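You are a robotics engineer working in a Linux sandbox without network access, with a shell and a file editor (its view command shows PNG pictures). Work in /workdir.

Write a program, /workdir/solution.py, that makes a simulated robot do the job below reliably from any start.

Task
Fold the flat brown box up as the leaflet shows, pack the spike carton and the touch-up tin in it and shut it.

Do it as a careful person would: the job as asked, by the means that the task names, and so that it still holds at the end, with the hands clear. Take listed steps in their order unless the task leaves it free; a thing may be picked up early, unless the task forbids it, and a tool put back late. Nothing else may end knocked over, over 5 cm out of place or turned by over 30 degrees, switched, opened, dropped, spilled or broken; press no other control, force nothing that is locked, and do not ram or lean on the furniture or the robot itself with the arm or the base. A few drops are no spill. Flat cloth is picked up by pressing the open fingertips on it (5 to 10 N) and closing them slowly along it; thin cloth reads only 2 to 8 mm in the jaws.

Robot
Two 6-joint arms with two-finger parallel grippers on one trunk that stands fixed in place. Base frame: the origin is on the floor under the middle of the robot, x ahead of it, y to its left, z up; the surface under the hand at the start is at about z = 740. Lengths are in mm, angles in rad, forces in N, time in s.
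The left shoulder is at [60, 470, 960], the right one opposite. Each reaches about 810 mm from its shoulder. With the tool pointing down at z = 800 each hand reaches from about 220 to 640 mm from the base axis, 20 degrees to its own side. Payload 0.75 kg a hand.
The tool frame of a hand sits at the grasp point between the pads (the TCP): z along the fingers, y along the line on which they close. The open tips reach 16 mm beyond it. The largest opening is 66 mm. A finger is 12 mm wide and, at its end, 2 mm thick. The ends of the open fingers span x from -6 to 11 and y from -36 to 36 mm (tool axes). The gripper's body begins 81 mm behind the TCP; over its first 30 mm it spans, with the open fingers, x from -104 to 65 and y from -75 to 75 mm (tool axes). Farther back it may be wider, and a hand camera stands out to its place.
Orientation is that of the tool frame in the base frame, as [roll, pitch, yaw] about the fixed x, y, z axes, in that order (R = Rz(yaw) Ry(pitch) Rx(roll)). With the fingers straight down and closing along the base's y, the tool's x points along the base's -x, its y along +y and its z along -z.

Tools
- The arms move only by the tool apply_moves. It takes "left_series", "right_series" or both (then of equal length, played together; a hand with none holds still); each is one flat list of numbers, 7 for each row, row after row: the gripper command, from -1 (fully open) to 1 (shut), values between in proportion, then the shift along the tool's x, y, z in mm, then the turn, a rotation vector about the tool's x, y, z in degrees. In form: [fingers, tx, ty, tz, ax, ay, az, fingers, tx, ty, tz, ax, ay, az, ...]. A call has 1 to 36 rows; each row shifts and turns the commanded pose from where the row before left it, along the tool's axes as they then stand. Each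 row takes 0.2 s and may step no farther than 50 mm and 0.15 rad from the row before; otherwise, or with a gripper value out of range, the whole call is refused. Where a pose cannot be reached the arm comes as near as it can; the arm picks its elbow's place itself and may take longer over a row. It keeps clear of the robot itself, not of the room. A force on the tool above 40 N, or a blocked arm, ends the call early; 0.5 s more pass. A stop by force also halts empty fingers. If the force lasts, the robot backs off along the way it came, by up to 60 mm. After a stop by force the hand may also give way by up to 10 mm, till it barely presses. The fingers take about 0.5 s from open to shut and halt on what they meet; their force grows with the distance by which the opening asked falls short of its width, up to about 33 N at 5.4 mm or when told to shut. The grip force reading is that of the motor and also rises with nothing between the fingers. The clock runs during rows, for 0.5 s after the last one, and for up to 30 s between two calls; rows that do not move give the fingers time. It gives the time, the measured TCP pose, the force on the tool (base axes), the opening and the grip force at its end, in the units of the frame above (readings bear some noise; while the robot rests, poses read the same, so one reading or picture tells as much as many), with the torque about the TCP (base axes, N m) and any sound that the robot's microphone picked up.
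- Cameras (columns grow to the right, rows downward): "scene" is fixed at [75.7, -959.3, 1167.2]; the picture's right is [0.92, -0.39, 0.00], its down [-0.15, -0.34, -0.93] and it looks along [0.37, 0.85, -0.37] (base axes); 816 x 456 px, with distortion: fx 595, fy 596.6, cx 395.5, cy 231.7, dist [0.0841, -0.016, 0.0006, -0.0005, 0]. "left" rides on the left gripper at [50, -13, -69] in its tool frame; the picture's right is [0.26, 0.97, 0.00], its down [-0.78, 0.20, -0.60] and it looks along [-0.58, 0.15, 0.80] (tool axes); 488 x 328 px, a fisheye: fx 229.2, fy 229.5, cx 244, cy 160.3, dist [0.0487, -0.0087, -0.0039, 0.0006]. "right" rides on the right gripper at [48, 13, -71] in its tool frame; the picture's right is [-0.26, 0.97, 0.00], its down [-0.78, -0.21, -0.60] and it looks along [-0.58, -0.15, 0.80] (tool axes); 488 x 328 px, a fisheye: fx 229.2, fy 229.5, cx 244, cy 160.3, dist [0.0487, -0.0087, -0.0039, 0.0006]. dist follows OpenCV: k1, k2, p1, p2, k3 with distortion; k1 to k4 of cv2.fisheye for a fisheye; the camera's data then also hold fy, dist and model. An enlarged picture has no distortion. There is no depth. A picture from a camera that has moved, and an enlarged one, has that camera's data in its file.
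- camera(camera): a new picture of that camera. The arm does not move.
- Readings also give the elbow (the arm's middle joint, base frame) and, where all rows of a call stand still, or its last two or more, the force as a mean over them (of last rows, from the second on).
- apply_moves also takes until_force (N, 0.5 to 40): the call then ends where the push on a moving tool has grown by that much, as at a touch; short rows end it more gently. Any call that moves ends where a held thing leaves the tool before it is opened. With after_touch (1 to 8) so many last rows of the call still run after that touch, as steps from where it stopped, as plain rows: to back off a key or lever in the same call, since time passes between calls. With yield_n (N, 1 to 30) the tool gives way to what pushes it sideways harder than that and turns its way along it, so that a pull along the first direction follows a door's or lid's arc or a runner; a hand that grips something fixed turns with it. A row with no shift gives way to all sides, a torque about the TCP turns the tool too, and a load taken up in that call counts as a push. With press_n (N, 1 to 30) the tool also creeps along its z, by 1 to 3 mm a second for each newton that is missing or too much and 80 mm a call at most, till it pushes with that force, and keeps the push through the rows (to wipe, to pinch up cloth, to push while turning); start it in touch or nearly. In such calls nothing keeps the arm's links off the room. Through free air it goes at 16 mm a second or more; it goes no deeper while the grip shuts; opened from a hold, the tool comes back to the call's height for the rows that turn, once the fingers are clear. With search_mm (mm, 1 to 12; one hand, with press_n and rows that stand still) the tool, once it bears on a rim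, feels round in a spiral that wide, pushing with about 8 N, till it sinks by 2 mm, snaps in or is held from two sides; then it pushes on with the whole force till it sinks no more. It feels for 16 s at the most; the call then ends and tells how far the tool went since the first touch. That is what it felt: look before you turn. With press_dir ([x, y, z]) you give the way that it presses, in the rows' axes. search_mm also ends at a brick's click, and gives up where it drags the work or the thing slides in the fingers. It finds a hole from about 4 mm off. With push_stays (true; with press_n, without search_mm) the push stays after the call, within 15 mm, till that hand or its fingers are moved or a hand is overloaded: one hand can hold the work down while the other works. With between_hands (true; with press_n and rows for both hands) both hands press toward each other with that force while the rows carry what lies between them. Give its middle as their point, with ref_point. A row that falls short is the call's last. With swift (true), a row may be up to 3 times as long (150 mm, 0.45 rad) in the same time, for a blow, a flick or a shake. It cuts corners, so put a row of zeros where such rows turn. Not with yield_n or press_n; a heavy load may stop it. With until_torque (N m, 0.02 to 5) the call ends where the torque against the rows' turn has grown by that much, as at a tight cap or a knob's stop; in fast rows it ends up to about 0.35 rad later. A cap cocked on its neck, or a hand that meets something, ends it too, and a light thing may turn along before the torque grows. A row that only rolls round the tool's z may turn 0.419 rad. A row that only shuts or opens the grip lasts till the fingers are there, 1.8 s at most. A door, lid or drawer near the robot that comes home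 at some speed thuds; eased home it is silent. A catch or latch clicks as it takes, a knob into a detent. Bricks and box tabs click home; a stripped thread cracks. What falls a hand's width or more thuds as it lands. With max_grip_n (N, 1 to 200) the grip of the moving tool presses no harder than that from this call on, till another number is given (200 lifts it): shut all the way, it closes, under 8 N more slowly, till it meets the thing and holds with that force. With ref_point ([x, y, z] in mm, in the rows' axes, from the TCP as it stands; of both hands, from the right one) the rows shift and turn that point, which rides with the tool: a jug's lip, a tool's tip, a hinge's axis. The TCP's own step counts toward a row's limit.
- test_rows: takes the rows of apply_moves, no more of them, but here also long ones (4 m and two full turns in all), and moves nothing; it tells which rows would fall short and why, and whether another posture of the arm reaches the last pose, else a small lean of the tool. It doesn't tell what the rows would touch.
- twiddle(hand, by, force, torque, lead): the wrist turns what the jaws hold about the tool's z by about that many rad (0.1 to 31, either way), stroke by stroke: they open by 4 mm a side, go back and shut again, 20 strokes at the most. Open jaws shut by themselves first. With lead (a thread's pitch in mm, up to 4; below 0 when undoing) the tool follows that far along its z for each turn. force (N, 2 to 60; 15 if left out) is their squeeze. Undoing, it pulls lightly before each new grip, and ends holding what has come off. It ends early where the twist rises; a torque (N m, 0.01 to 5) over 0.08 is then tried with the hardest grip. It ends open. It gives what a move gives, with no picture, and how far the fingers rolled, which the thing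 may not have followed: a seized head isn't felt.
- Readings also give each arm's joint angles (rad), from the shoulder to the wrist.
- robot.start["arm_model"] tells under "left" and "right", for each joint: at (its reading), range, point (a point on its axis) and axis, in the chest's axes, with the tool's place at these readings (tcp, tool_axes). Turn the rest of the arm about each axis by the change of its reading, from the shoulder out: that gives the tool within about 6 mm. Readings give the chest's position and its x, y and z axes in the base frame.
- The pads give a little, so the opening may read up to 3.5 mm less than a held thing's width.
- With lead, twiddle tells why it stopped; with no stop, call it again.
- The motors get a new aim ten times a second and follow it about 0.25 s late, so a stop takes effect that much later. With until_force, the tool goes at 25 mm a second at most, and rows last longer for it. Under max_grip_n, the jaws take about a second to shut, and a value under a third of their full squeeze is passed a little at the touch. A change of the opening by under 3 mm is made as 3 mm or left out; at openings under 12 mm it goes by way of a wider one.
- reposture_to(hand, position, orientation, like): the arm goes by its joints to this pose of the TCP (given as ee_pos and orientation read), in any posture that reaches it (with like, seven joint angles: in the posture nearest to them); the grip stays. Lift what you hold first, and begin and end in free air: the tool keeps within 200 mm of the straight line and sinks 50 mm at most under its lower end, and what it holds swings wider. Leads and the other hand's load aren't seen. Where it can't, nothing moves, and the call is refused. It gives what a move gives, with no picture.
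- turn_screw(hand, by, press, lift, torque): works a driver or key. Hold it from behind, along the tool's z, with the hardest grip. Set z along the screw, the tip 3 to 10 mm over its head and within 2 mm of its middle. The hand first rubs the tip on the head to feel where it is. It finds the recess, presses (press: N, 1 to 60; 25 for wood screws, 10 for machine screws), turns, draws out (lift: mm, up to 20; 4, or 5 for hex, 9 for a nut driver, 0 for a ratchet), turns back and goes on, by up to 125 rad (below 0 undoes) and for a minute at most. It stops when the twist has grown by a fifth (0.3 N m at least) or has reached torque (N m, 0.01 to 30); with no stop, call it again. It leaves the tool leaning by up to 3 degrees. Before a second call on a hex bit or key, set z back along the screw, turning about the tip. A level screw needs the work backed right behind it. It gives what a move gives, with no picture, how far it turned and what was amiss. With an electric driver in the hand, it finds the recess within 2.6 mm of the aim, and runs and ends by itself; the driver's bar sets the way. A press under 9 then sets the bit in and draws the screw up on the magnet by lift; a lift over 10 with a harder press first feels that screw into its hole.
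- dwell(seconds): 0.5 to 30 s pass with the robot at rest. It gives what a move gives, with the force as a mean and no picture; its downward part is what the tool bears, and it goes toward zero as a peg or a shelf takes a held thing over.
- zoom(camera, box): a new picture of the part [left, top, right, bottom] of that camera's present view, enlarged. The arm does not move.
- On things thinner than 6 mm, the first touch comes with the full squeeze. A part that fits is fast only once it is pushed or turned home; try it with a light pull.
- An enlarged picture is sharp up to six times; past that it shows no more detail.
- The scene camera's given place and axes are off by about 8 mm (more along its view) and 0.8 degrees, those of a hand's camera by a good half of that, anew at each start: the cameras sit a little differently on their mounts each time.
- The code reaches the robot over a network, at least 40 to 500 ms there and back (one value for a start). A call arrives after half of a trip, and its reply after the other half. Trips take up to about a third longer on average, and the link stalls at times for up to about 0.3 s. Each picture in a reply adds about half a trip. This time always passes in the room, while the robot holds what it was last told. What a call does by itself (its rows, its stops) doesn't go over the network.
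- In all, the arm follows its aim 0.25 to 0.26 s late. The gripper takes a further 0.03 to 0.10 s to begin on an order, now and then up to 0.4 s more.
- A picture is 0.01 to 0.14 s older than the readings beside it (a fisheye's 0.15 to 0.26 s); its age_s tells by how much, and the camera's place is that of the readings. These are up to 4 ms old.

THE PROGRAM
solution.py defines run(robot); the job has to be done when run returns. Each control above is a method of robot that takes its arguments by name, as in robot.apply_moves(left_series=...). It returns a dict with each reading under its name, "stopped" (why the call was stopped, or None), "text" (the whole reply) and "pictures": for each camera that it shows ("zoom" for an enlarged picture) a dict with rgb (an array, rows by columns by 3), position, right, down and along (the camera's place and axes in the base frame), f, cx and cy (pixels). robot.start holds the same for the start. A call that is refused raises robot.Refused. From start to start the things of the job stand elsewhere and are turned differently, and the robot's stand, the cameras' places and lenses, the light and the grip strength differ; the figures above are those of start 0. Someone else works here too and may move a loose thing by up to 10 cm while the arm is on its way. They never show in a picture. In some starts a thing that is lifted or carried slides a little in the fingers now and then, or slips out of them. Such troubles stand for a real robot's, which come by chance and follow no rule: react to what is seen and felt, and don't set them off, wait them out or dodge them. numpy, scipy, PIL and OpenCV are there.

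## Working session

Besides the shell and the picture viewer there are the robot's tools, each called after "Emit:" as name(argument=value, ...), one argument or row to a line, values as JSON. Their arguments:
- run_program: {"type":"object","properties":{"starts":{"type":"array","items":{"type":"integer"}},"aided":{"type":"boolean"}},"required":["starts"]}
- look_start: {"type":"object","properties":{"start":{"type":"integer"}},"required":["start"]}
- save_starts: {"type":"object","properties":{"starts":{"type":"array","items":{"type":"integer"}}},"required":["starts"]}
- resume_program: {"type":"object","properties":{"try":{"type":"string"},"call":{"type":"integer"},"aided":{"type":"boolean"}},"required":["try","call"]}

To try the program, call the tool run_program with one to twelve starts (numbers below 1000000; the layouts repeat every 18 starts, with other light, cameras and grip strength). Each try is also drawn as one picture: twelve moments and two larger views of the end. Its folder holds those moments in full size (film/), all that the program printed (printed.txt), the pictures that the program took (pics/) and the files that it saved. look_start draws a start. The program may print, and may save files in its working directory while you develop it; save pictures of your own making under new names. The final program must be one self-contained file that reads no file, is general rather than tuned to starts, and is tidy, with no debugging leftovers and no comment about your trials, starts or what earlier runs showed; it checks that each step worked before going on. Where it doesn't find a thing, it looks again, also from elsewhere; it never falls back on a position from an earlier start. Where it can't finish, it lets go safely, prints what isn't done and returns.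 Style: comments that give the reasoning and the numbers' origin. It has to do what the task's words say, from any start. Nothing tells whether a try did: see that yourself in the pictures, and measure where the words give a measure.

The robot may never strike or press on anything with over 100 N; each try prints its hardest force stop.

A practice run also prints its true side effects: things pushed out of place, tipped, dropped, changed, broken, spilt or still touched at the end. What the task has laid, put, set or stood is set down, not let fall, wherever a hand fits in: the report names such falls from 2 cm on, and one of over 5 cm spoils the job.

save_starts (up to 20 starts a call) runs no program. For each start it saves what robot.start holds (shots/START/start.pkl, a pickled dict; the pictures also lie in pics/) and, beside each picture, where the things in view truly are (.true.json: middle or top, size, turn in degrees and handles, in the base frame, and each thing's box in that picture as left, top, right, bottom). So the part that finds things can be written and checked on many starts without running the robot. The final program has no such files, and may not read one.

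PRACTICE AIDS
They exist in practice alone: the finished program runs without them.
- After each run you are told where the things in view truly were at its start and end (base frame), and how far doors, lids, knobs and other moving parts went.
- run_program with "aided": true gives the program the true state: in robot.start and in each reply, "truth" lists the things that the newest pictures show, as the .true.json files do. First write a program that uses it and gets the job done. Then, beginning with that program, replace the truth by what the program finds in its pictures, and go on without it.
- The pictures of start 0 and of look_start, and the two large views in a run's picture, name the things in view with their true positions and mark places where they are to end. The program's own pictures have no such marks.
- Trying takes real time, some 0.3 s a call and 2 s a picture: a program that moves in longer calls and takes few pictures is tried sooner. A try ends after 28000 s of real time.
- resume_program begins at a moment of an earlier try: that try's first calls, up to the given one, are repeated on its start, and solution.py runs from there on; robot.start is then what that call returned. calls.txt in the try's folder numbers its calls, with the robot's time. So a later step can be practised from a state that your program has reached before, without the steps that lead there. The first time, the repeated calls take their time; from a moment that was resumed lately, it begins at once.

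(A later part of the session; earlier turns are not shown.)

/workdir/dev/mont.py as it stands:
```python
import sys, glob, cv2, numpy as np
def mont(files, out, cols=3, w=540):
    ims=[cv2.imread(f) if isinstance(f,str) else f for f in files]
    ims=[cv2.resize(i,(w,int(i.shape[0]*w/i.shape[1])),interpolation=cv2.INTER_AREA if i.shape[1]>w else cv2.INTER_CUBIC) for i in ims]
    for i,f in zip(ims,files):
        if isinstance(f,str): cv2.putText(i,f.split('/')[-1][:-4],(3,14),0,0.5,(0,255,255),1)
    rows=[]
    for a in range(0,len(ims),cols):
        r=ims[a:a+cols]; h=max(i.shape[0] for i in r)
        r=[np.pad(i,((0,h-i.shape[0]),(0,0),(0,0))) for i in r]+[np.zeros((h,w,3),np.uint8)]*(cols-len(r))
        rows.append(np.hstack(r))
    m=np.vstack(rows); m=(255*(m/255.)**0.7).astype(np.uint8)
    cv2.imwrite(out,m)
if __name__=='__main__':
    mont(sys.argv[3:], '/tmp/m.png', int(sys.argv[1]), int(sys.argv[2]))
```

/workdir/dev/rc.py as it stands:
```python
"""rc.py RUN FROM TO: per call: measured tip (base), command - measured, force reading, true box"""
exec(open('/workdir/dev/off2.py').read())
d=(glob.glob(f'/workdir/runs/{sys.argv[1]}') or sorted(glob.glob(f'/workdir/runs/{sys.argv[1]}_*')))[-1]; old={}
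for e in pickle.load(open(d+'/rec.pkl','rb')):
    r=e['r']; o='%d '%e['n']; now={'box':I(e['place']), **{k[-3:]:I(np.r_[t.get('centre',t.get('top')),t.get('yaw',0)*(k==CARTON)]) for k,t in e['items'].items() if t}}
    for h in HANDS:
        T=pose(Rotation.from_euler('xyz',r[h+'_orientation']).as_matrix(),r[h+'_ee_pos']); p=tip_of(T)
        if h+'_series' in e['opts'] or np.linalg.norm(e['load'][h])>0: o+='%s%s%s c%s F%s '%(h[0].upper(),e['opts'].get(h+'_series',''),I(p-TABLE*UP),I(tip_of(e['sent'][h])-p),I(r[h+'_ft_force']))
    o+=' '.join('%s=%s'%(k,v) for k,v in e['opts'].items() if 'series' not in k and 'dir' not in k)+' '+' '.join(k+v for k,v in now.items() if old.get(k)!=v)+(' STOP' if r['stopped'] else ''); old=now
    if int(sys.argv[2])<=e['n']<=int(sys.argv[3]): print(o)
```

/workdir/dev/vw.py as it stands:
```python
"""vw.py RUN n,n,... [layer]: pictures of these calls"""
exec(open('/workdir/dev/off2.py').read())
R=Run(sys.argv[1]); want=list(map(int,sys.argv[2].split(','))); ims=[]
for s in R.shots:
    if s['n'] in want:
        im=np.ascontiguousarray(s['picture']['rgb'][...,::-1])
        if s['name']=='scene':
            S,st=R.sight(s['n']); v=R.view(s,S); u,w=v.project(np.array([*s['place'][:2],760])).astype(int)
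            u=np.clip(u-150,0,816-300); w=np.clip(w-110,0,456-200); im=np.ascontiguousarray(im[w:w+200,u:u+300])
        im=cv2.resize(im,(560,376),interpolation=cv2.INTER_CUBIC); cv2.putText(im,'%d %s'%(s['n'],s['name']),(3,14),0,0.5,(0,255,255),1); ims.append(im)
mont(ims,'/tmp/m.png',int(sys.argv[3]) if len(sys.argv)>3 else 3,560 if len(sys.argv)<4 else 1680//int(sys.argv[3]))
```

```bash
cd /workdir && cat src/d_blank.py src/e_vision.py src/g_sight.py src/h_items.py
```

```text
# ---------------------------------------------------------------- the box
# Box frame: origin under the middle of the floor, y toward the lid, z up. The outlines are those of
# the flat blank, measured in rectified pictures; the card is 3 mm thick and bends about its middle.

CARD = 3.0
HALF_W, HALF_D, WALL = 86.5, 81.5, 53.0         # floor's half width and half depth, walls' height
LID_AT, FLAP_AT, WING_AT = 134.6, 287.5, 82.0   # creases of lid, flap and wings
EAR_AT = 78.3


def mirrored(outline):
    return [(-x, y) for x, y in outline][::-1]


def whole(half):
    return half + mirrored(half)


def make_panels():
    """name: (parent, point on the crease, direction away from the crease, outline)"""
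    panels = {
        'floor': (None, (0, HALF_D), (0, -1), whole([(HALF_W, -HALF_D), (HALF_W, HALF_D)])),
        'front': ('floor', (0, -HALF_D), (0, -1), whole([(HALF_W, -134.6), (HALF_W, -HALF_D)])),
        'top': ('front', (0, -134.6), (0, -1), whole([(81.5, -141.5), (81.5, -134.6)])),
        'inner': ('top', (0, -141.5), (0, -1), whole([(79.5, -191), (81.5, -141.5)])),
        'back': (None, (0, HALF_D), (0, 1), whole([(HALF_W, HALF_D), (HALF_W, LID_AT)])),
        'lid': ('back', (0, LID_AT), (0, 1), whole([(82.5, LID_AT), (82.5, FLAP_AT)])),
        'flap': ('lid', (0, FLAP_AT), (0, 1), whole([(78, FLAP_AT), (66, 333.5)]))}
    side = [(HALF_W, -EAR_AT), (139.5, -EAR_AT), (139.5, EAR_AT), (HALF_W, EAR_AT)]
    ear = [(89, EAR_AT), (137, EAR_AT), (137, 118), (127, 136.5), (89, 136.5)]
    wing = [(WING_AT, 141), (92, 142), (104, 151), (114, 163), (128.5, 190), (128.5, 264), (WING_AT, 281)]
    for sign, tag, flip in ((1, '+', list), (-1, '-', mirrored)):
        panels['side' + tag] = ('floor', (sign * HALF_W, 0), (sign, 0), flip(side))
        panels['front ear' + tag] = ('side' + tag, (sign * 113, -EAR_AT), (0, -1), flip([(x, -y) for x, y in ear]))
        panels['back ear' + tag] = ('side' + tag, (sign * 113, EAR_AT), (0, 1), flip(ear))
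        panels['wing' + tag] = ('lid', (sign * WING_AT, 227), (sign, 0), flip(wing))
    return panels


PANELS = make_panels()


def placed(angles):
    """Where each panel's flat coordinates lie in the box frame at these fold angles.

    The floor and the back wall share a crease that lies on the bench; their angles count from the bench."""
    out = {None: np.eye(4)}
    for name, (parent, crease, away, _) in PANELS.items():
        out[name] = out[parent]
        if angles.get(name):
            out[name] = out[parent] @ about(np.array([*crease, CARD / 2]), rot([away[1], -away[0], 0], angles[name]))
    return out


def rim(outline, step):
    """Points along an outline, each with the outline's direction there."""
    corners = np.array(outline, float)
    points, ways = [], []
    for a, b in zip(corners, np.roll(corners, -1, 0)):
        n = int(np.linalg.norm(b - a) / step) + 1
        points += [a + (b - a) * (i + 0.5) / n for i in range(n)]
        ways += [unit(b - a)] * n
    return np.pad(points, ((0, 0), (0, 1))), np.pad(ways, ((0, 0), (0, 1)))


def spread(outline, step):
    """Points all over a panel, in the middle of the card."""
    corners = np.array(outline, np.float32)
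    (x0, y0), (x1, y1) = corners.min(0), corners.max(0)
    inner = [(x, y) for x in np.arange(x0 + step, x1 - step / 2, step) for y in np.arange(y0 + step, y1 - step / 2, step)
             if cv2.pointPolygonTest(corners, (x, y), False) > 0]
    flat = np.vstack([corners, rim(outline, step)[0][:, :2], np.reshape(inner, (-1, 2))])
    return np.c_[flat, np.full(len(flat), CARD / 2)]


SPREAD = {name: spread(panel[3], 12) for name, panel in PANELS.items()}
RIM, RIM_WAY = np.concatenate([rim(panel[3], 6) for panel in PANELS.values()], 1)
RIM_PANEL = np.concatenate([[k] * len(rim(panel[3], 6)[0]) for k, panel in enumerate(PANELS.values())])
RINGS = [np.pad(np.vstack([np.linspace(a, b, int(np.hypot(*np.subtract(a, b)) / 15) + 2)[:-1]
                           for a, b in zip(panel[3], panel[3][1:] + panel[3][:1])]), ((0, 0), (0, 1)))
         for panel in PANELS.values()]


def posed(B, angles):
    """The poses of all panels in the base frame, as an array."""
    where = placed(angles)
    return B @ np.array([where[name] for name in PANELS])


def lying(where, panels, flat):
    """Where these flat points of these panels lie."""
    return np.einsum('nij,nj->ni', where[panels, :3, :3], flat) + where[panels, :3, 3]


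def card(angles, skip=(), above=6):
    """Points of the card that stand higher than `above` over the bench."""
    where = placed(angles)
    points = np.vstack([xf(where[name], SPREAD[name]) for name in PANELS if name not in skip])
    return points[points[:, 2] > above]

# ---------------------------------------------------------------- seeing

CARD_TINT = 0.45                # log(red / blue) of the card, over that of the bench
CORNERS = np.array([[9.7, -33, 15.3], [9.7, 33, 15.3]])     # corners of the open fingertips nearest the camera


def pick(image, uv):
    """Image values at pixel positions of any shape; 0 outside."""
    flat = np.ascontiguousarray(uv, np.float32).reshape(-1, 2)
    rows = np.pad(flat, ((0, 512 - len(flat) % 512), (0, 0))).reshape(-1, 512, 2)
    values = cv2.remap(image, rows, None, cv2.INTER_LINEAR)
    return values.reshape(-1, *image.shape[2:])[:len(flat)].reshape(uv.shape[:-1] + image.shape[2:])


class View:
    """One picture. `given` is where its camera is said to be, T where it is believed to be."""

    def __init__(self, name, picture, tool, bench=None):
        self.name, self.lens, self.tool = name, picture, tool
        self.T = self.given = pose(np.column_stack([picture[k] for k in ('right', 'down', 'along')]), picture['position'])
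        rgb = cv2.GaussianBlur(picture['rgb'].astype(np.float32), (0, 0), 0.7) + 2
        self.size = rgb.shape[:2]
        tint, light = np.log(rgb[..., 0] / rgb[..., 2]), np.log(rgb.mean(2))
        self.bench = self.bench_colour(tint, light) if bench is None else bench
        self.tint, self.light = (tint - self.bench[0]) / CARD_TINT, light - self.bench[1]
        # The robot is dark grey and hides what is behind it; thin dark lines are the card's cut edges.
        dark = cv2.morphologyEx(np.uint8((self.light < np.where(self.tint > -0.6, -0.85, -2))), cv2.MORPH_OPEN, np.ones((5, 5), np.uint8))
        self.known = 1 - cv2.dilate(dark, np.ones((5, 5), np.uint8)).astype(np.float32)
        self.card = np.clip(self.tint, 0, 1)
        self.vote = (2 * self.card - 1) * self.known

    def bench_colour(self, tint, light):
        """The bench is the least red of the large, bright areas in front of the robot."""
        grid = np.stack(np.meshgrid(np.arange(220, 640, 8), np.arange(-380, 200, 8), [TABLE]), -1).reshape(-1, 3)
        uv = self.project(grid)
        uv = uv[((uv > 2) & (uv < np.array(self.size[::-1]) - 3)).all(1)]
        tints, lights = pick(tint, uv), pick(light, uv)
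        bright = lights > np.percentile(lights, 80) - 0.6
        grey = bright & (np.abs(tints - np.percentile(tints[bright], 15)) < 0.1)
        return np.median(tints[grey]), np.median(lights[grey])

    def project(self, points, T=None):
        x, y, z = np.moveaxis(xf(inv(self.T if T is None else T), points), -1, 0)
        lens, k = self.lens, self.lens.get('dist')
        if lens.get('model') == 'fisheye':
            r = np.hypot(x, y) + 1e-9
            t = np.minimum(np.arctan2(r, z), 1.6)
            t2 = t * t
            scale = t * (1 + t2 * (k[0] + t2 * (k[1] + t2 * (k[2] + t2 * k[3])))) / r
            x, y = x * scale, y * scale
        else:
            x, y = x / np.maximum(z, 1), y / np.maximum(z, 1)
            if k is not None:
                r2 = np.minimum(x * x + y * y, 1.5)
                scale = 1 + r2 * (k[0] + r2 * (k[1] + r2 * k[4]))
                x, y = (x * scale + 2 * k[2] * x * y + k[3] * (r2 + 2 * x * x),
                        y * scale + k[2] * (r2 + 2 * y * y) + 2 * k[3] * x * y)
        return np.stack([lens['cx'] + lens['f'] * x, lens['cy'] + lens.get('fy', lens['f']) * y], -1)

    def cover(self, where):
        """The pixels that the card would cover."""
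        mask = np.zeros(self.size, np.uint8)
        for T, points in zip(where, RINGS):
            low, high = (np.clip(16 * self.project(xf(T, points + z * UP)), -1e5, 1e5) for z in (0, CARD))
            for ring in (low, (low + high) / 2, high):
                cv2.fillPoly(mask, [ring.astype(np.int32)], 1, shift=4)
        return mask.astype(np.float32)

    def outline(self, where):
        """The card's silhouette: panels, flat points, pixels, outward normals and pixels per mm."""
        a, b, c = (self.project(lying(where, RIM_PANEL, RIM + step)) for step in (0, CARD * UP, RIM_WAY))
        scale = np.linalg.norm(c - a, axis=1, keepdims=True) + 1e-9
        normal = (c - a)[:, ::-1] * [1, -1] / scale
        mask, found = self.cover(where), []
        for n in (normal, -normal):
            outer = (dot(b - a, n) > 0)[:, None]
            uv = np.where(outer, b, a)
            free = pick(mask, uv[:, None] + n[:, None] * np.array([2.0, 4.0, 6.0])[:, None]).max(1) < 0.3
            found.append(np.c_[RIM_PANEL, RIM + outer * CARD * UP, uv, n, scale][free & (pick(mask, uv - n) > 0.5)])
        found = np.vstack(found)
        return found[:, 0].astype(int), found[:, 1:4], found[:, 4:6], found[:, 6:8], found[:, 8]

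    def edges(self, uv, normal, reach):
        """Along each normal: how far off the step from card to bench lies, if there is one, and if it could show."""
        steps = np.arange(-reach - 4, reach + 5)
        line = uv[:, None] + normal[:, None] * steps[:, None]
        values, known = pick(self.card, line), pick(self.known, line)
        n = 2 * reach + 3
        drop = sum(values[:, 3 - i:3 - i + n] - values[:, 3 + i:3 + i + n] for i in (1, 2, 3)) / 3
        clear = np.min([known[:, i:i + n] for i in range(7)], 0) > 0.5
        rank = np.where(clear, drop * (1 - 0.4 * (steps[3:-3] / reach) ** 2), 0)[:, 1:-1]
        rows, best = np.arange(len(uv)), rank.argmax(1) + 1
        before, peak, after = (drop[rows, best + i] for i in (-1, 0, 1))
        fine = np.clip(0.5 * (before - after) / np.minimum(before - 2 * peak + after, -1e-3), -1, 1)
        return steps[3:-3][best] + fine, clear[rows, best] & (peak > 0.35), clear[:, reach + 1]


    def fingertips(self, others):
        """The top corners of the open fingers, which stay dark wedges whatever passes behind them."""
        light = np.max([view.light for view in [self] + others], 0)
        corners = []
        for guess, way in zip(self.project(xf(self.tool, CORNERS)), ((0.5, -0.87), (-0.35, -0.94))):
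            u, v = (guess - (45, 40)).astype(int)
            patch = cv2.resize(np.exp(light[v:v + 85, u:u + 90]), None, fx=4, fy=4)
            dark, bright = np.percentile(patch, [4, 60])
            _, labels, stats, _ = cv2.connectedComponentsWithStats((patch < 0.6 * dark + 0.4 * bright).astype(np.uint8))
            pixels = np.argwhere(labels == 1 + stats[1:, cv2.CC_STAT_AREA].argmax())[:, ::-1]
            out = pixels @ way
            corners.append((pixels[out > out.max() - 1].mean(0) + 0.5) / 4 - 0.5 + (u, v))
        return np.array(corners)

# ---------------------------------------------------------------- keeping track of box and cameras

BOX = np.arange(3)
OWN = {'scene': np.arange(3, 9), 'left': np.arange(9, 21), 'right': np.arange(21, 33)}
# Spreads in mm and degrees. The mounts' are the given ones; of the joints, the two rolls have the most play.
SCENE_DOUBT, MOUNT_DOUBT = [6, 6, 12, 0.6, 0.6, 0.6], [3, 3, 6.5, 0.35, 0.35, 0.35]
JOINT_DOUBT, JOINT_DRIFT = [1, 1, 1, 3.5, 1.5, 3.5], [0.12, 0.15, 0.2, 0.35, 0.3, 0.35]


class Sight:
    """A Kalman filter over the box's place (x, y, yaw), the cameras' mounts and the joints' offsets.

    Every picture of the box tells where that hand truly is, for the card's outline is known."""

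    def __init__(self, robot, arms):
        self.robot, self.arms, self.bench, self.chart = robot, arms, {}, None
        self.x = np.zeros(33)
        self.P = np.diag(np.r_[np.ones(3), SCENE_DOUBT, np.tile(MOUNT_DOUBT + JOINT_DOUBT, 2)] ** 2)

    def camera(self, view, x):
        own = x[OWN[view.name]]
        T = view.given @ pose(turned(own[3:6]), own[:3])
        return T if view.name == 'scene' else bent(view.name, view.tool, own[6:]) @ inv(view.tool) @ T

    def view(self, name):
        tool = self.arms.read(name) if name in HANDS else None
        view = View(name, self.robot.camera(camera=name)['pictures'][name], tool, self.bench.get(name))
        self.bench.setdefault(name, view.bench)
        view.T = self.camera(view, self.x)
        return view

    def expect(self, place, mm, deg):
        """The box may have moved: it is about there now."""
        self.x[BOX], self.P[BOX], self.P[:, BOX] = place, 0, 0
        self.P[BOX, BOX] = mm ** 2, mm ** 2, deg ** 2

    def loosen(self, mm, deg):
        """The box may have been pushed by this much."""
        self.P[BOX, BOX] += mm ** 2, mm ** 2, deg ** 2

    def suppose(self, B):
        """The box has been taken there."""
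        self.x[BOX], self.arms.frame = place_of(B), on_table(*place_of(B))

    def mount(self, views):
        """Finds a hand camera's place on its mount from where the fingertips show."""
        view, own = views[0], OWN[views[0].name][:6]
        seen, corners = view.fingertips(views[1:]).ravel(), xf(view.tool, CORNERS)
        shown = lambda m: view.project(corners, view.given @ pose(turned(m[3:]), m[:3])).ravel()
        m, stiff = np.zeros(6), np.diag(1 / np.array(MOUNT_DOUBT) ** 2)
        for _ in range(4):
            J = np.array([shown(m + 0.01 * e) - shown(m) for e in np.eye(6)]) / 0.01
            m += np.linalg.solve(J @ J.T + stiff, J @ (seen - shown(m)) - stiff @ m)
        if np.abs(seen - shown(m)).max() < 2.5:
            self.x[own], self.P[np.ix_(own, own)] = m, np.linalg.inv(J @ J.T + stiff)

    def backed(self, view, points):
        """Which of these points show in front of the bench; floor and wall have the card's colour."""
        ray = points - view.T[:3, 3]
        return on_bench(self.chart, points + ray * (TABLE - points[:, 2:]) / np.minimum(ray[:, 2:], -1)) > 8

    def fit(self, views, angles, doubts, reaches=(20, 12, 8, 5, 4)):
        """Robust least squares on the distances from the model's outline to the card's edge in the pictures.

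        doubts: the spreads of those fold angles that are fitted too. Returns the new state, its covariance,
        the angles, and for each view the share of the outline that was found and how many points could show."""
        P, names = self.P.copy(), list(doubts)
        for name in {view.name for view in views} - {'scene'}:
            P[OWN[name][6:], OWN[name][6:]] += np.square(JOINT_DRIFT)
        stiff = block_diag(np.linalg.inv(P), np.diag([doubts[name] ** -2.0 for name in names]))
        prior = np.r_[self.x, [angles[name] for name in names]]
        panels = lambda z: posed(on_table(*z[BOX]), {**angles, **dict(zip(names, z[33:]))})
        z, steps = prior.copy(), 0.01 * np.eye(len(prior))
        for reach in reaches:
            where, rows, quality = panels(z), [], []
            shapes = {k: panels(z + steps[k]) for k in np.r_[BOX, 33:len(z)]}
            for view in views:
                view.T = self.camera(view, z)
                panel, flat, uv, normal, scale = view.outline(where)
                off, found, could = view.edges(uv, normal, reach)
                if self.chart is not None:
                    backed = self.backed(view, lying(where, panel, flat))
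                    found, could = found & backed, could & backed
                quality.append(((found & could & (np.abs(off) < 1.5 + 1.5 * scale)).sum() / max(could.sum(), 1), could.sum()))
                panel, flat, uv, normal = panel[found], flat[found], uv[found], normal[found]
                J, points = np.zeros((len(z), len(uv))), lying(where, panel, flat)
                for k, shape in shapes.items():
                    J[k] = dot(view.project(lying(shape, panel, flat)) - uv, normal) / 0.01
                for k in OWN[view.name]:
                    J[k] = dot(view.project(points, self.camera(view, z + steps[k])) - uv, normal) / 0.01
                # An edge is good to about a pixel and a millimetre; neighbours share their errors, hence the factor.
                rows.append((J, off[found], 1.5 * (0.7 + scale[found]) * max(1, reach / 6)))
            J, off, sigma = (np.concatenate(part, -1) for part in zip(*rows))
            change = np.zeros(len(z))
            for _ in range(4):
                weight = 1 / (sigma ** 2 * (1 + ((off - change @ J) / (0.25 * reach)) ** 2))
                H = stiff + (J * weight) @ J.T
                change = np.linalg.solve(H, stiff @ (prior - z) + J @ (weight * off))
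            z = z + change
        return z[:33], np.linalg.inv(H)[:33, :33], {**angles, **dict(zip(names, z[33:]))}, quality

    def accept(self, x, P, views):
        self.x, self.P = x, P
        self.arms.frame, self.arms.offset = on_table(*x[BOX]), {h: x[OWN[h][6:]] for h in HANDS}
        for view in views:
            view.T = self.camera(view, x)


def search_box(views, angles, xs, ys, yaws):
    """The place on this grid at which the card shows inside the model's outline and none around it."""
    points = card(angles, above=-9)
    around = np.stack(np.meshgrid(np.arange(-180, 181, 22), np.arange(-235, 380, 22), [0]), -1).reshape(-1, 3)
    distance = cdist(around[:, :2], points[:, :2]).min(1)
    inside, around = points[::9], around[(distance > 14) & (distance < 42)]
    points = np.vstack([inside, around])
    weight = np.r_[np.full(len(inside), 1 / len(inside)), np.full(len(around), -1 / len(around))]
    shifts = np.stack(np.meshgrid(xs, ys, [0]), -1).reshape(-1, 1, 3)
    scores = np.array([sum(pick(view.vote, view.project(shifts + xf(on_table(0, 0, yaw), points))) @ weight for view in views)
                       for yaw in yaws])
    i, j = np.unravel_index(scores.argmax(), scores.shape)
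    return np.array([*shifts[j, 0, :2], yaws[i]])


def agreement(quality):
    """The share of the outline that was found, over all views."""
    share, count = np.transpose(quality)
    return share @ count / max(count.sum(), 1)

# ---------------------------------------------------------------- the bench and the things on it

# Where the hands look from at first. Fingertip (left hand; the right one mirrors it), way and angle of
# the lean, and the line on which the jaws close.
SURVEY = [(np.array([400, 330, 230]), np.array([0, 1]), 16, np.array([1, 0, 0])),
          (np.array([370, 150, 260]), np.array([-1, 0]), 12, np.array([0, 1, 0])),
          (np.array([350, 120, 170]), np.array([0, -1]), 20, np.array([0, 1, 0]))]
# An item's frame lies under its middle; the jaws close along its y. Sizes as measured in pictures.
CARTON, TIN = 'spike carton', 'touch-up tin'
ITEM_WIDTH, ITEM_HEIGHT = {CARTON: 50.0, TIN: 54.0}, 20.5
ITEM_POINTS = {CARTON: spread(whole([(47.5, -25), (47.5, 25)]), 12) + 18 * UP,
               TIN: spread([27 * np.array(cs(a)) for a in range(0, 360, 30)], 14) + 18 * UP}
BENCH_X, BENCH_Y = np.arange(180, 760, 5.0), np.arange(-560, 480, 5.0)
BENCH_CELLS = np.stack(np.meshgrid(BENCH_X, BENCH_Y, indexing='ij'), -1)


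def on_bench(chart, points):
    """What a chart of the bench says at these points."""
    return pick(chart, (points[..., [1, 0]] - [BENCH_Y[0], BENCH_X[0]]) / 5)


def from_above(views, xs, ys, height, layers):
    """Some layers of the views, laid on a level plane and averaged, and how well each cell was seen."""
    grid = np.stack(np.meshgrid(xs, ys, [TABLE + height], indexing='ij'), -1)[:, :, 0]
    total, weight = 0, 1e-9
    for view in views:
        uv, ray = view.project(grid), grid - view.T[:3, 3]
        # Near, steep views count most: they are sharp, and tall things hide little in them.
        w = pick(view.known, uv) * (ray[..., 2] / dot(ray, ray) * 300) ** 4 * (ray @ view.T[:3, 2] > 0)
        total, weight = total + pick(np.dstack(layers(view)), uv).reshape(*w.shape, -1) * w[..., None], weight + w
    return total / weight[..., None], weight


def item_marks(name, x, y):
    """The tests for an item at these points of its frame: (layer, where it is high, where it is low)."""
    if name == TIN:
        r = np.hypot(x, y)
        return [(0, r < 21, (r > 22) & (r < 30))]
    top, near = (abs(x) < 47.5) & (abs(y) < 25), (abs(x) < 56) & (abs(y) < 33)
    stripe = top & (y > 9)
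    return [(0, stripe, near & ~stripe & (y > 0)), (1, top & ~stripe, near & ~top | stripe)]


def find_item(views, name, xs, ys, yaws):
    """The best place for an item on this grid, and how well it fits. The tin's lid is blue; the
    carton is white with a blue stripe along one side."""
    step = xs[1] - xs[0]
    pad = step * np.arange(1, int(66 / step))
    wide = [np.r_[v[0] - pad[::-1], v, v[-1] + pad] for v in (xs, ys)]
    layers = lambda view: [np.clip(-view.tint / 0.6 - 0.3, 0, 1), np.clip(view.light / 0.5, -1.5, 1)]
    picture = from_above(views, *wide, ITEM_HEIGHT, layers)[0].astype(np.float32)
    u, v = np.meshgrid(*[np.r_[-pad[::-1], 0, pad]] * 2, indexing='ij')
    best = -1.0, None
    for yaw in yaws if name == CARTON else [0]:
        c, s = cs(yaw)
        scores = [cv2.matchTemplate(np.ascontiguousarray(picture[..., layer]), np.float32(high / high.sum() - low / low.sum()), cv2.TM_CCORR)
                  for layer, high, low in item_marks(name, c * u + s * v, c * v - s * u)]
        score = np.prod(np.clip(scores, 0, 1), 0) ** (1 / len(scores))
        i, j = np.unravel_index(score.argmax(), score.shape)
        best = max(best, (score[i, j], (xs[i], ys[j], yaw)), key=lambda entry: entry[0])
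    return best


def locate_item(views, name, near=None, within=0):
    """The pose of an item, looked for near a place or all over the bench; None if it does not show."""
    xs, ys = (np.arange(200, 700, 4.0), np.arange(-420, 440, 4.0)) if near is None else (v + np.arange(-within, within + 1, 4.0) for v in near[:2])
    x, y, yaw = find_item(views, name, xs, ys, range(0, 360, 10))[1]
    fine = np.arange(-6, 6.1, 1.0)
    score, place = find_item(views, name, x + fine, y + fine, yaw + 1.5 * fine)
    return on_table(*place) if score > 0.35 else None


def bare(view):
    """The pixels that look like bench, grey and even, and those far enough from the robot's outline to tell."""
    contrast = cv2.morphologyEx(cv2.GaussianBlur(view.light, (0, 0), 1.0), cv2.MORPH_GRADIENT, np.ones((5, 5), np.uint8))
    tells = cv2.erode(view.known, np.ones((9, 9), np.uint8))
    return [tells * ((abs(view.tint) < 0.35) & (view.light > -0.5) & (contrast < 0.13)), tells]


def bench_map(views, covered):
    """For each cell its distance from the rim of the free bench, and points of the fixtures at that rim.

    covered: points of the box and the items, under which the bench is free too."""
    share, weight = from_above(views, BENCH_X, BENCH_Y, 0, bare)
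    free, weight = np.uint8(share[..., 0] > 0.5 * share[..., 1]), weight * share[..., 1]
    for x, y, z in covered:
        cv2.circle(free, (round((y - BENCH_Y[0]) / 5), round((x - BENCH_X[0]) / 5)), 4 if z < TABLE + 6 else 6, 1, -1)
    _, labels, stats, _ = cv2.connectedComponentsWithStats(cv2.morphologyEx(free, cv2.MORPH_OPEN, np.ones((7, 7), np.uint8)))
    free = binary_fill_holes(labels == 1 + stats[1:, cv2.CC_STAT_AREA].argmax())
    # Beyond the bench's left end is air. The leaflet and the rack stand at the back; neither is tall at its foot.
    end = BENCH_Y[free[(BENCH_X > 300) & (BENCH_X < 550)].mean(0) > 0.5].max()
    x, y = np.meshgrid(BENCH_X, BENCH_Y, indexing='ij')
    depth = 5 * distance_transform_edt(~free) * ((x > 450) & (y < end - 30) & (weight > 1e-2))
    fixtures = [np.c_[x[ring], y[ring], np.full(ring.sum(), TABLE + z)][::3]
                for z, inside in ((30, 10), (95, 35)) for ring in [(depth >= inside) & (depth < inside + 5)]]
    return np.float32(5 * distance_transform_edt(np.pad(free, 1))[1:-1, 1:-1]), np.vstack(fixtures)
```

```bash
cd /workdir && python3 dev/rc.py 082_start25 8 20; grep -n "felt\|grip\|carry\|item" runs/082_start25/log.txt | head -20; python3 dev/rc.py 082_start19 455 470; cat dev/z_dev.py dev/x3.py
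```

```text
11 L17(462,167,82) c(3,2,-1) F(-7,5,1) R17(363,-330,190) c(0,-2,2) F(5,3,0)  
13 L3(466,166,49) c(0,4,-6) F(2,-1,1)  
14 L3(466,168,32) c(-1,3,-7) F(-2,2,2)  
15 L13(467,170,13) c(-2,2,10) F(-4,3,3) press_n=2 
16 L2(466,170,21) c(3,-1,5) F(1,0,-3)  
17 L3(470,167,25) c(-2,2,0) F(-1,1,-2) max_grip_n=20 
18 L3(470,166,26) c(-2,3,-1) F(0,0,-2) max_grip_n=200 
19 L5(469,167,46) c(2,1,7) F(0,0,-4)  
20 L3(471,166,73) c(0,1,7) F(1,-1,-4)  
5:10 carry spike carton 24.0 L(240,-100,166)(0,0,1) w66 f(-8,0,-1) (530,195,90) | 
6:12 item spike carton (469,162,102) | 
7:15 felt L(189,-215,6)(3,-2,0) w66 f(5,0,3) | 
8:17 grip L(183,-215,19)(-2,-2,5) w18 f(2,0,-2) | 
10:33 item spike carton (468,160,100) | 
11:33 item touch-up tin (339,126,0) | 
15:33 carry spike carton 24.0 L(237,-102,178)(-7,-1,8) w66 f(-8,0,-1) (530,195,90) | 
16:35 item spike carton (470,160,102) | 
17:38 felt L(187,-215,8)(2,-1,0) w66 f(-1,1,2) | 
18:40 grip L(187,-214,18)(2,-1,3) w26 f(0,0,-2) | 
20:56 item spike carton (468,160,102) | 
21:56 item touch-up tin (340,125,0) | 
25:56 carry spike carton 24.0 L(242,-103,175)(-4,-1,5) w66 f(-8,0,-2) (530,195,90) | 
26:58 item spike carton (470,161,102) | 
27:61 felt L(189,-214,7)(3,0,0) w66 f(2,0,2) | 
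28:63 grip L(184,-216,22)(-2,-2,8) w18 f(4,0,-1) | 
30:79 item spike carton (468,159,102) | 
31:79 item touch-up tin (340,125,0) | 
35:79 carry spike carton 24.0 L(242,-102,176)(-4,0,7) w66 f(-8,-1,-1) (530,195,90) | 
36:81 item spike carton (471,158,102) | 
455 L2(625,201,4) c(4,0,12) F(1,-1,-4)  
456 L3(630,198,14) c(-1,3,2) F(5,-4,-3) max_grip_n=20 ton(628,193,758,178)
457 L23(381,-7,75) c(-7,0,-1) F(7,-8,-3)  ton(379,-15,819,89)
458 L8(372,-4,14) c(-2,1,-12) F(1,-1,3)  ton(371,-12,758,88)
459 L6(372,-3,10) c(-2,1,-11) F(-4,5,6) press_n=2 ton(371,-10,753,88)
460 L2(372,-3,8) c(-2,0,-8) F(-2,2,1) max_grip_n=200 
461 L8(374,-4,90) c(2,-4,9) F(0,-2,-4)  
463 L1(375,-5,93) c(1,-3,9) F(0,0,-4) R1(356,-338,193) c(0,-2,-1) F(1,1,-1)  
464 L20(362,332,195) c(-4,4,-5) F(5,-3,-1) R20(231,-298,84) c(-6,-3,-6) F(1,-1,2)  
466 R3(230,-295,51) c(-6,-4,-7) F(1,0,2)  
467 R3(228,-297,30) c(-4,-3,-4) F(0,0,3)  
468 R13(227,-299,24) c(-3,-2,1) F(0,0,3) press_n=2 
469 L5(361,334,221) c(0,1,-2) F(1,-1,-4) R(227,-299,24) c(-3,-2,-5) F(-2,0,2)  
470 L1(362,334,221) c(0,1,-2) F(1,0,-2) R(227,-299,24) c(-3,-2,-4) F(0,0,2)  

# ================================================================ development only
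import pickle, time, traceback
np.set_printoptions(precision=1, suppress=True, linewidth=200)
TRUE = {'front': 'front wall', 'top': 'wall top', 'inner': 'inner wall', 'back': 'back wall', 'lid': 'lid', 'flap': 'lid flap',
        'side+': 'right side', 'side-': 'left side', 'front ear+': 'right front ear', 'front ear-': 'left front ear',
        'back ear+': 'right back ear', 'back ear-': 'left back ear', 'wing+': 'right lid wing', 'wing-': 'left lid wing'}
SHORT = {'front': 'FW', 'top': 'WT', 'inner': 'IW', 'back': 'BW', 'lid': 'L', 'flap': 'LF', 'side+': 'S+', 'side-': 'S-', 'front ear+': 'fe+', 'front ear-': 'fe-', 'back ear+': 'be+', 'back ear-': 'be-', 'wing+': 'W+', 'wing-': 'W-', 'floor': 'T'}
def log(*a):
    with open('log.txt', 'a') as f: print(*a, file=f)
def I(v): return '(' + ','.join('%d' % round(float(k)) for k in v) + ')'
class Spy:
    def __init__(s, robot):
        s.robot, s.start, s.T, s.n, s.shots, s.last, s.rec, s.job = robot, robot.start, {}, 0, [], robot.start, [], None; s.take(robot.start)
    def take(s, r):
        for t in r.get('truth') or []: s.T[t['name'].replace('flat brown box ', '')] = t
    def __getattr__(s, name):
        def call(*a, **k):
            r = getattr(s.robot, name)(*a, **k); s.n += 1; s.take(r)
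            if name == 'camera':
                s.shots.append(dict(n=s.n, name=k['camera'], picture=r['pictures'][k['camera']], angles=s.angles(), place=s.place(), T=dict(s.T),
                                    read={q: s.last[q] for q in s.last if q.endswith(('_ee_pos', '_orientation', '_gripper_width'))}))
            elif name != 'zoom':
                s.last = r; A = s.job.arms
                s.rec.append(dict(n=s.n, r={q: r[q] for q in r if q not in ('pictures', 'truth')}, sent=dict(A.sent), goal=dict(A.goal), load=dict(A.load), frame=A.frame, offset=dict(A.offset),
                                  opts={q: len(v) // 7 if 'series' in q else v for q, v in k.items()}, angles=s.angles(), place=s.place(), items={q: s.T.get(q) for q in (CARTON, TIN)}))
            return r
        return call
    def angles(s):
        if 'flat brown box' not in s.T: return None
        a = {n: s.T[t]['now'] for n, t in TRUE.items() if t in s.T}; a['floor'] = float(s.T['flat brown box']['tilt'])
        if 'back' in a: a['back'] -= a['floor']
        return a
    def place(s):
        b = s.T.get('flat brown box')
        if not b: return None
        if b['tilt'] > 3 and 'back wall' in s.T:
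            w = s.T['back wall']; yaw = np.degrees(np.arctan2(w['axis'][1], w['axis'][0]))
            return np.r_[np.array(w['pivot'][:2]) - 81.5 * np.array(cs(yaw + 90)), yaw]
        return np.array([*b['centre'][:2], b['yaw']])
    def save(s): pickle.dump(s.shots, open('shots.pkl', 'wb')); pickle.dump(s.rec, open('rec.pkl', 'wb'))
import glob, copy
CFG = dict(resume=None, stop=None, truth=True, quiet=())
class Stop(Exception): pass
class Dev(Job):
    def __init__(s, spy):
        s.spy, s.shown, s.states, s.t0 = spy, {}, {}, time.time()
        if CFG['resume']:
            run, n = CFG['resume']; d = (glob.glob(f'/workdir/runs/{run}') or sorted(glob.glob(f'/workdir/runs/{run}_*')))[-1]
            st = pickle.load(open(d + '/states.pkl', 'rb'))[n]; spy.start = st['arms']['reply']; spy.last = spy.start
            Job.__init__(s, spy); spy.n = n; spy.T = st['T']; s.first = CFG.get('first', st['what'])
            s.arms.__dict__.update(st['arms']); s.sight.__dict__.update(st['sight']); s.__dict__.update(st['job'])
        else: Job.__init__(s, spy); s.first = None
    def keep(s, what):
        s.states[s.spy.n] = copy.deepcopy(dict(what=what, T=s.spy.T, arms={k: v for k, v in s.arms.__dict__.items() if k != 'robot'},
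            sight={k: v for k, v in s.sight.__dict__.items() if k not in ('robot', 'arms')},
            job={k: v for k, v in s.__dict__.items() if k not in ('spy', 'shown', 'states', 't0', 'arms', 'sight', 'go', 'aim', 'tip', 'first')}))
    def steps(s):
        on = s.first is None
        for step in Job.steps(s):
            on = on or step[0] == s.first
            if step[0] == CFG['stop']: s.keep(step[0]); log(s.spy.n, 'STOP', step[0]); raise Stop()
            if on: yield step
    def status(s):
        a = s.spy.angles(); out = []
        if a:
            for k, v in a.items():
                if abs(v - s.shown.get(k, 0)) > 1.5: out.append('%s=%d' % (SHORT[k], round(v))); s.shown[k] = v
            p = s.spy.place(); q = s.shown.get('place')
            if q is None or np.hypot(*(p - q)[:2]) > 1.5 or abs((p[2] - q[2] + 180) % 360 - 180) > 0.7:
                out.append('box' + I(p) + ('' if q is None else 'd' + I(place_of(inv(on_table(*q)) @ on_table(*p))))); s.shown['place'] = p
            for name in CARTON, TIN:
                if name in s.spy.T:
                    t = s.spy.T[name]; c = np.r_[t.get('centre', t.get('top')), t.get('yaw', 0) * (name == CARTON), t.get('tilt', 0)]
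                    if np.abs(c - s.shown.get(name, 0)).max() > 2: out.append(name[-3:] + I(c)); s.shown[name] = c
        if s.arms.heard != s.shown.get('heard', ''): out.append('HEARD ' + s.arms.heard[len(s.shown.get('heard', '')):]); s.shown['heard'] = s.arms.heard
        return ' '.join(out)
    def note(s, what, *w):
        if what == 'step': s.keep(w[0]); log('\n%d ==== %s  t=%.0f real=%.0f' % (s.spy.n, w[0], s.arms.reply['t'], time.time() - s.t0)); return
        if what == 'travel' and w[0] >= 8: return
        if what == 'look':
            cams, q, x, ang = w; p = s.spy.place(); a = s.spy.angles()
            txt = '%s %s' % (''.join(c[0] for c in cams), ','.join('%.2f/%d' % k for k in q))
            if p is not None: txt += ' err' + I(np.r_[(x[:3] - p)[:2], (x[2] - p[2] + 180) % 360 - 180])
            txt += ' d' + I(place_of(inv(s.B) @ on_table(*x[:3])))
            if a: txt += ''.join(' %s%+d' % (SHORT[k], round(v - a[k])) for k, v in ang.items() if k in a and abs(v - a[k]) > 3.5)
        elif what == 'plan':
            how = w[1]; txt = 'm=%.0f ' % w[0]
            if how: txt += how[0] + ''.join(' along%s side%d flip%d' % (I(k.origin[:2]), k.side, k.flip) for k in how if isinstance(k, Across))
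        else:
            txt = ''
            for k in w:
                if isinstance(k, str) and k in HANDS:
                    txt += ' %s%s%s w%d f%s' % (k[0].upper(), I(s.tip(k)), I(s.tip(k) - tip_of(s.aim(k))), round(s.arms.width(k)), I(s.B[:3, :3].T @ s.arms.reply[k + '_ft_force']))
                elif isinstance(k, np.ndarray): txt += ' ' + I(place_of(k) if k.ndim == 2 else k)
                else: txt += ' %.1f' % k if isinstance(k, float) else ' ' + str(k)
        log(s.spy.n, what, txt.strip(), '|', s.status())
    def read_angles(s, views, names):
        if CFG['truth']: s.angles.update({k: v if abs(v) > 1.5 else 0.0 for k, v in s.spy.angles().items()})
        else: Job.read_angles(s, views, names)
def run(robot):
    spy = Spy(robot); J = Dev(spy); spy.job = J
    try:
        if not CFG['resume']:
            J.begin(); log('begin', I(place_of(J.B)), {k[-3:]: None if T is None else I(place_of(T)) for k, T in J.items.items()}, '|', J.status())
        J.work(); log('DONE', J.status())
    except Stop: pass
    except Exception: log(traceback.format_exc()[-1200:])
    spy.n in J.states or J.keep('end'); log('end n=%d t=%.0f real=%.0f' % (spy.n, J.arms.reply['t'], time.time() - J.t0))
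    pickle.dump(J.states, open('states.pkl', 'wb')); spy.save()
```

```bash
cd /workdir && cat src/i_plan2.py; head -30 runs/080_start1/log.txt; grep -h "grip [LR]" runs/080_start*/log.txt | grep -v "w[0-9] " | head -40
```

```text
# ---------------------------------------------------------------- moving the box and the items

# Where the box's floor should lie for each kind of work (x, y, yaw), found by searching the margins
# above. The first two hold whichever way the lid points; the others are mirrored if it points left.
STATIONS = {'near side': (415, -50, 14), 'far side': (357, -105, 4), 'ears': (372, 2, 0), 'lid': (398, 120, 0),
            'flap': (398, 180, 0), 'shut': (400, 15, 0)}
SIDES_UP = {'side+': 90, 'side-': 90}
TRAY = {**SIDES_UP, **dict.fromkeys(('front', 'top', 'inner', 'front ear+', 'front ear-', 'back ear+', 'back ear-'), 90)}
SHAPES = {'near side': {}, 'far side': {}, 'ears': SIDES_UP, 'lid': TRAY, 'flap': TRAY, 'shut': TRAY}
MIDDLE = pose(np.eye(3), [0, 70, 0])


def sides(B):
    """The tags of the side nearer to the robot and of the farther one."""
    return '-+' if B[1, 1] > 0 else '+-'


def station(name, B):
    x, y, yaw = STATIONS[name]
    if B[1, 1] < 0:
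        return on_table(x, y, 180 + yaw)
    return on_table(x, y, yaw) if 'side' in name else on_table(x, -y, -yaw)


def gliding(A, B, share):
    """The box on its way from A to B, turning about the middle of the blank."""
    return between(A @ MIDDLE, B @ MIDDLE, share) @ inv(MIDDLE)


def plan_slide(B, angles, things, to, bench):
    """For each hand a spot on the flat-lying card to press on and its orientation (base frame), and where
    the box will be. Two hands steer it; where only one reaches, that drags it 100 mm of the way."""
    tipped = angles['floor'] > 10
    ys = [140, 170, 230, 270] + ([] if tipped else [-30, 20, 110] + [-170, -110] * (angles['front'] < 5))
    spots = np.array([(x, y, CARD) for x in (0, -55, 55) for y in ys])
    shift = (to @ MIDDLE - B @ MIDDLE)[:3, 3]
    best = -15.0, None
    for end, count in (to, 2), (moved(B, shift * min(1, 100 / np.linalg.norm(shift))), 1):
        places = [gliding(B, end, share) for share in (0, 0.5, 1)]
        points = [np.vstack([xf(P, card(angles)), things]) for P in places]
        tips = np.array([xf(P, spots) for P in places])
        # Best are spots on the middle line that are not far from the shoulder; all need the bench under them.
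        cost = {h: np.maximum(np.linalg.norm(tips - SHOULDER[h], axis=-1).max(0) - 580, 0) / 8 + abs(spots[:, 0]) / 20
                + 99 * (on_bench(bench, tips).min(0) < 12) for h in HANDS}
        if count == 2:
            span = (spots[:, None, 1] - spots[None, :, 1]) * np.sign(B[1, 1])
            both = np.add.outer(*cost.values()) + abs(span - 290) / 60 + 99 * (span < (125 if tipped else 190))
            choices = [(both[i, j], {'left': i, 'right': j}) for i, j in np.ndindex(both.shape)]
        else:
            choices = [(cost[h][i], {h: i}) for h in HANDS for i in range(len(spots))]
        for price, choice in sorted(choices, key=lambda entry: entry[0])[:30]:
            m, balls, found = 20.0, None, {}
            for hand, i in choice.items():
                k, R = poker(hand, tips[:, i], points, balls, best[0] + price) if m - price > best[0] else (m, None)
                if R is None:
                    break
                m, found[hand] = min(m, k), (spots[i], R)
                balls = [body(hand, pose(R, tip - TIP * R[:, 2]), SHUT) for tip in tips[:, i]]
            else:
                best = max(best, (m - price, (found, end)), key=lambda entry: entry[0])
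        if best[1]:
            break
    return best


def plan_carry(name, start, targets, points):
    """Hand, grip (the tool in the item's frame) and the item's poses on the way to one of the targets.

    The item stays level, and as low as the things under its way allow, in case it slips."""
    grips, costs = [], []
    for tilt, side, flip in product((0, -12, 12, -22, 22, -32, 32), (0, -7, 7) if name == CARTON else (0,), (1, -1)):
        z = rot([1, 0, 0], side) @ lean([1, 0], tilt)
        grips.append(tip_pose([7 * z[0], 0, 5 + abs(side) / 2], z, [0, flip, 0]))
        costs.append(abs(tilt) / 8 + 1.5 * abs(side))
    ways, efforts, share = [], [], np.r_[0, np.linspace(0, 1, 11), 1]
    for target, bow in product(targets, (0, -0.2, 0.2, -0.4, 0.4)):
        line = target[:3, 3] - start[:3, 3]
        path = start[:3, 3] + np.outer(share, line) + np.outer(bow * np.sin(np.pi * share), cross(UP, line))
        under = cdist(path[:, :2], points[:, :2]) < (68 if name == CARTON else 52)
        height = np.where(under, points[:, 2], TABLE + CARD).max(1) + 11
        path[1:-1, 2] = np.max([height[:-2], height[1:-1], height[2:]], 0)
        yaws = [(place_of(start)[2], place_of(target)[2])] if name == CARTON else product(range(0, 180, 30), range(0, 360, 30))
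        for first, last in yaws:
            for turn in (last - first) % 360, (last - first) % 360 - 360:
                if abs(turn) <= (250 if name == CARTON else 120):
                    c, s = cs(first + share * turn)
                    way = np.tile(np.eye(4), (len(share), 1, 1))
                    way[:, 0, 0], way[:, 0, 1], way[:, 1, 0], way[:, 1, 1], way[:, :3, 3] = c, -s, s, c, path
                    ways.append(way)
                    efforts.append(abs(turn) / 60 + 3 * abs(bow) + (path[:, 2].mean() - TABLE) / 15)
    best, tools = (-15.0, None), np.array(ways)[:, None] @ np.array(grips)[:, None]
    cost = np.add.outer(efforts, costs)
    for hand in HANDS:
        bound = np.minimum(ease(hand, tools).min(-1), 25) - cost
        for k in np.argsort(-bound, None)[:150]:
            i, j = np.unravel_index(k, bound.shape)
            if bound[i, j] > best[0] and np.abs(np.diff(joints(hand, tools[i, j])[5])).max() < 150:
                balls = body(hand, tools[i, j], OPEN)
                m = min(bound[i, j], min(room(balls).min(), gap(balls, points).min() + 15) - cost[i, j])
                best = max(best, (m, (hand, grips[j], ways[i])), key=lambda entry: entry[0])
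    return best


def berths(B, name, carton):
    """Where an item may go in the box; the tin takes the side that the carton has left."""
    if name == CARTON:
        return [B @ pose(rot(UP, yaw), [x, 12, CARD]) for x in (-26, 26) for yaw in (-90, 90)]
    return [B @ pose(np.eye(3), [-35 * np.sign((inv(B) @ carton)[0, 3]), 12, CARD])]


def plan_pack(B, angles, things, name, start, carton):
    things = things[cdist(things[:, :2], xf(start, ITEM_POINTS[name])[:, :2]).min(1) > 1]
    return plan_carry(name, start, berths(B, name, carton), np.vstack([xf(B, card(angles)), things]))


def slack_chart(points):
    """For each cell of the bench how far it is outside the area that these points cover; below 0 within it."""
    free = KDTree(points[:, :2]).query(BENCH_CELLS)[0] > 12
    return np.float32(5 * (distance_transform_edt(free) - distance_transform_edt(~free)) + 10)


def taken_up(B, first):
    """Points of the bench that the box and the fingers need at this station, at later ones and in between."""
    names, points = list(STATIONS)[list(STATIONS).index(first):], []
    near, far = sides(B)
    worked = {'near side': ['side' + near], 'far side': ['side' + far], 'ears': ['inner'], 'lid': ['wing+', 'wing-'], 'flap': ['flap']}
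    for name in names:
        to, outline = station(name, B), card(SHAPES[name], above=-9)
        points += [xf(gliding(B, to, share), outline[::2]) for share in np.linspace(0, 1, 5)]
        points += [xf(to, SPREAD[panel] + 22 * np.array([*PANELS[panel][2], 0])) for panel in worked.get(name, ())]
        B = to
    return np.vstack(points)


def parking_places(name, start, slack):
    """Poses at which the item lies where `slack` is largest and that a hand reaches, the best first."""
    cells, beyond = BENCH_CELLS, lambda h, p: np.maximum(np.linalg.norm(p - SHOULDER[h][:2], axis=-1) - 570, 0) ** 2 / 700
    cost = np.min([beyond(h, cells) + beyond(h, start[:2, 3]) for h in HANDS], 0) + np.linalg.norm(cells - start[:2, 3], axis=-1) / 100
    u, v = np.meshgrid(*[np.arange(-55, 56, 5)] * 2, indexing='ij')
    found = []
    for yaw in range(0, 180, 30) if name == CARTON else [0]:
        c, s = cs(yaw)
        shape = (abs(c * u + s * v) <= 48) & (abs(c * v - s * u) <= 26) if name == CARTON else np.hypot(u, v) <= 28
        score = np.minimum(cv2.erode(slack, np.uint8(shape)), 20) - cost
        for _ in range(2 if name == CARTON else 4):
            best = np.unravel_index(score.argmax(), score.shape)
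            found.append((score[best], on_table(*cells[best], yaw)))
            score[np.linalg.norm(cells - cells[best], axis=-1) < 40] = -999
    return sorted(found, key=lambda entry: -entry[0])
begin (453,-159,-18) {'ton': '(595,169,-158)', 'tin': '(334,139,0)'} | box(442,-162,-18) ton(582,164,752,-159,2) tin(325,137,750,0,0)

10 ==== near side  t=11 real=19
10 park spike carton -0.2 | 
10 carry spike carton 19.9 L(-177,236,163)(-2,5,-11) w66 f(7,-3,-2) (640,195,-180) | 
12 item spike carton (592,168,-158) | 
15 grip L(33,353,7)(1,-4,-1) w19 f(1,0,4) | box(445,-154,-17)d(0,9,1) ton(585,162,768,-158,90)
15 trouble the spike carton is not in the jaws | 
31 item spike carton None | box(444,-157,-17)d(0,-3,0) ton(587,161,767,-155,88)
31 item touch-up tin (335,140,0) | 

31 ==== near side  t=48 real=55
31 park spike carton -3.4 | 
31 carry spike carton 12.2 L(-182,225,167)(0,-4,-3) w66 f(7,-3,-1) (670,195,-180) | 
33 item spike carton None | 
33 trouble the spike carton is not where it was | 
48 item spike carton None | 
48 item touch-up tin (335,140,0) | 
Traceback (most recent call last):
  File "solution.py", line 1788, in run
    J.work(); log('DONE', J.status())
    ~~~~~~^^
  File "solution.py", line 1684, in work
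    raise Trouble(f'not done: {what}')
<run_path>.Trouble: not done: near side

end n=48 t=72 real=81
15 grip L(-178,-241,3)(0,-2,-2) w49 f(2,-8,1) | 
26 grip L(-76,-303,4)(0,1,-1) w52 f(-1,-6,1) | tin(305,110,751,0,0)
15 grip L(33,353,7)(1,-4,-1) w19 f(1,0,4) | box(445,-154,-17)d(0,9,1) ton(585,162,768,-158,90)
36 grip L(-217,293,5)(0,-1,0) w49 f(-3,3,3) | 
47 grip L(-19,459,4)(-1,-2,-1) w51 f(-1,1,3) | 
15 grip L(225,272,4)(-1,0,-1) w49 f(-2,4,3) | 
26 grip L(140,379,4)(-1,0,-1) w52 f(-4,4,1) | 
15 grip L(90,-287,5)(0,1,0) w49 f(7,-4,2) | ton(501,59,750,-11,0)
26 grip L(228,-305,3)(1,0,-2) w53 f(2,-1,3) | 
15 grip L(273,-130,3)(1,0,-2) w49 f(1,-1,3) | 
26 grip L(209,39,2)(1,-1,-3) w53 f(1,-1,4) | 
15 grip L(-57,322,11)(1,-4,3) w49 f(-1,4,6) | 
26 grip L(107,364,7)(2,-3,2) w52 f(-3,6,11) | tin(457,129,750,0,0)
15 grip L(-32,-266,6)(0,2,-2) w49 f(-1,0,-1) | ton(565,71,750,19,0)
26 grip L(158,-242,4)(1,1,-1) w52 f(2,-1,2) | 
70 grip L(-87,-218,6)(0,0,-2) w49 f(10,-4,3) | 
15 grip L(153,313,4)(-1,0,-1) w52 f(-2,4,2) | 
15 grip L(56,-268,4)(-1,0,-1) w49 f(4,-6,2) | 
402 grip L(-156,-188,1)(1,-2,-4) w49 f(-2,1,2) | 
414 grip L(-208,-75,6)(-3,0,1) w52 f(-2,0,3) | 
15 grip L(183,-213,2)(0,0,-3) w49 f(-4,0,6) | 
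26 grip L(260,-98,5)(-1,0,0) w52 f(2,0,6) | 
15 grip L(325,225,5)(2,-3,0) w49 f(0,3,4) | ton(478,125,750,146,0)
26 grip L(230,298,7)(1,-3,2) w52 f(1,4,8) | 
59 grip L(405,107,7)(2,-3,2) w49 f(-1,8,6) | 
107 grip L(236,132,5)(2,0,0) w49 f(-2,3,3) | 
```

```bash
cd /workdir && python3 dev/rc.py 080_start1 8 20; python3 dev/vw.py 080_start1 12,26,28,33 2; cat dev/off2.py
```

```text
"""Offline access to a run's shots with the saved filter state: load(run) -> shots; mkview(shot, state)"""
import sys, glob, pickle, time, json
sys.path.insert(0, '/workdir/dev')
from mont import mont
open('/tmp/all.py', 'w').write(''.join(open(f).read() for f in sorted(glob.glob('/workdir/src/[a-z]_*.py'))))
exec(compile(open('/tmp/all.py').read(), '/tmp/all.py', 'exec'))
np.set_printoptions(precision=1, suppress=True, linewidth=200)
def I(v): return '(' + ','.join('%d' % round(float(k)) for k in v) + ')'
class FA:
    def __init__(s): s.frame = np.eye(4); s.offset = {h: np.zeros(6) for h in HANDS}; s.cur = None
    def read(s, h): r = s.cur['read']; return pose(Rotation.from_euler('xyz', r[h + '_orientation']).as_matrix(), r[h + '_ee_pos'])
    def camera(s, camera): return {'pictures': {camera: s.cur['picture']}}
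class Run:
    def __init__(s, run):
        s.dir = (glob.glob(f'/workdir/runs/{run}') or sorted(glob.glob(f'/workdir/runs/{run}_*')))[-1]; s.shots = pickle.load(open(s.dir + '/shots.pkl', 'rb')); s.states = pickle.load(open(s.dir + '/states.pkl', 'rb'))
    def sight(s, n):
        k = max([k for k in s.states if k < n] or [min(s.states)]); st = s.states[k]; A = FA(); S = Sight(A, A)
        S.__dict__.update(pickle.loads(pickle.dumps(st['sight']))); return S, st
    def view(s, shot, S=None):
        S = S or s.sight(shot['n'])[0]; S.arms.cur = shot; return S.view(shot['name'])Traceback (most recent call last):
  File "/workdir/dev/rc.py", line 4, in <module>
    for e in pickle.load(open(d+'/rec.pkl','rb')):
                         ~~~~^^^^^^^^^^^^^^^^^^^
FileNotFoundError: [Errno 2] No such file or directory: '/workdir/runs/080_start1/rec.pkl'
```

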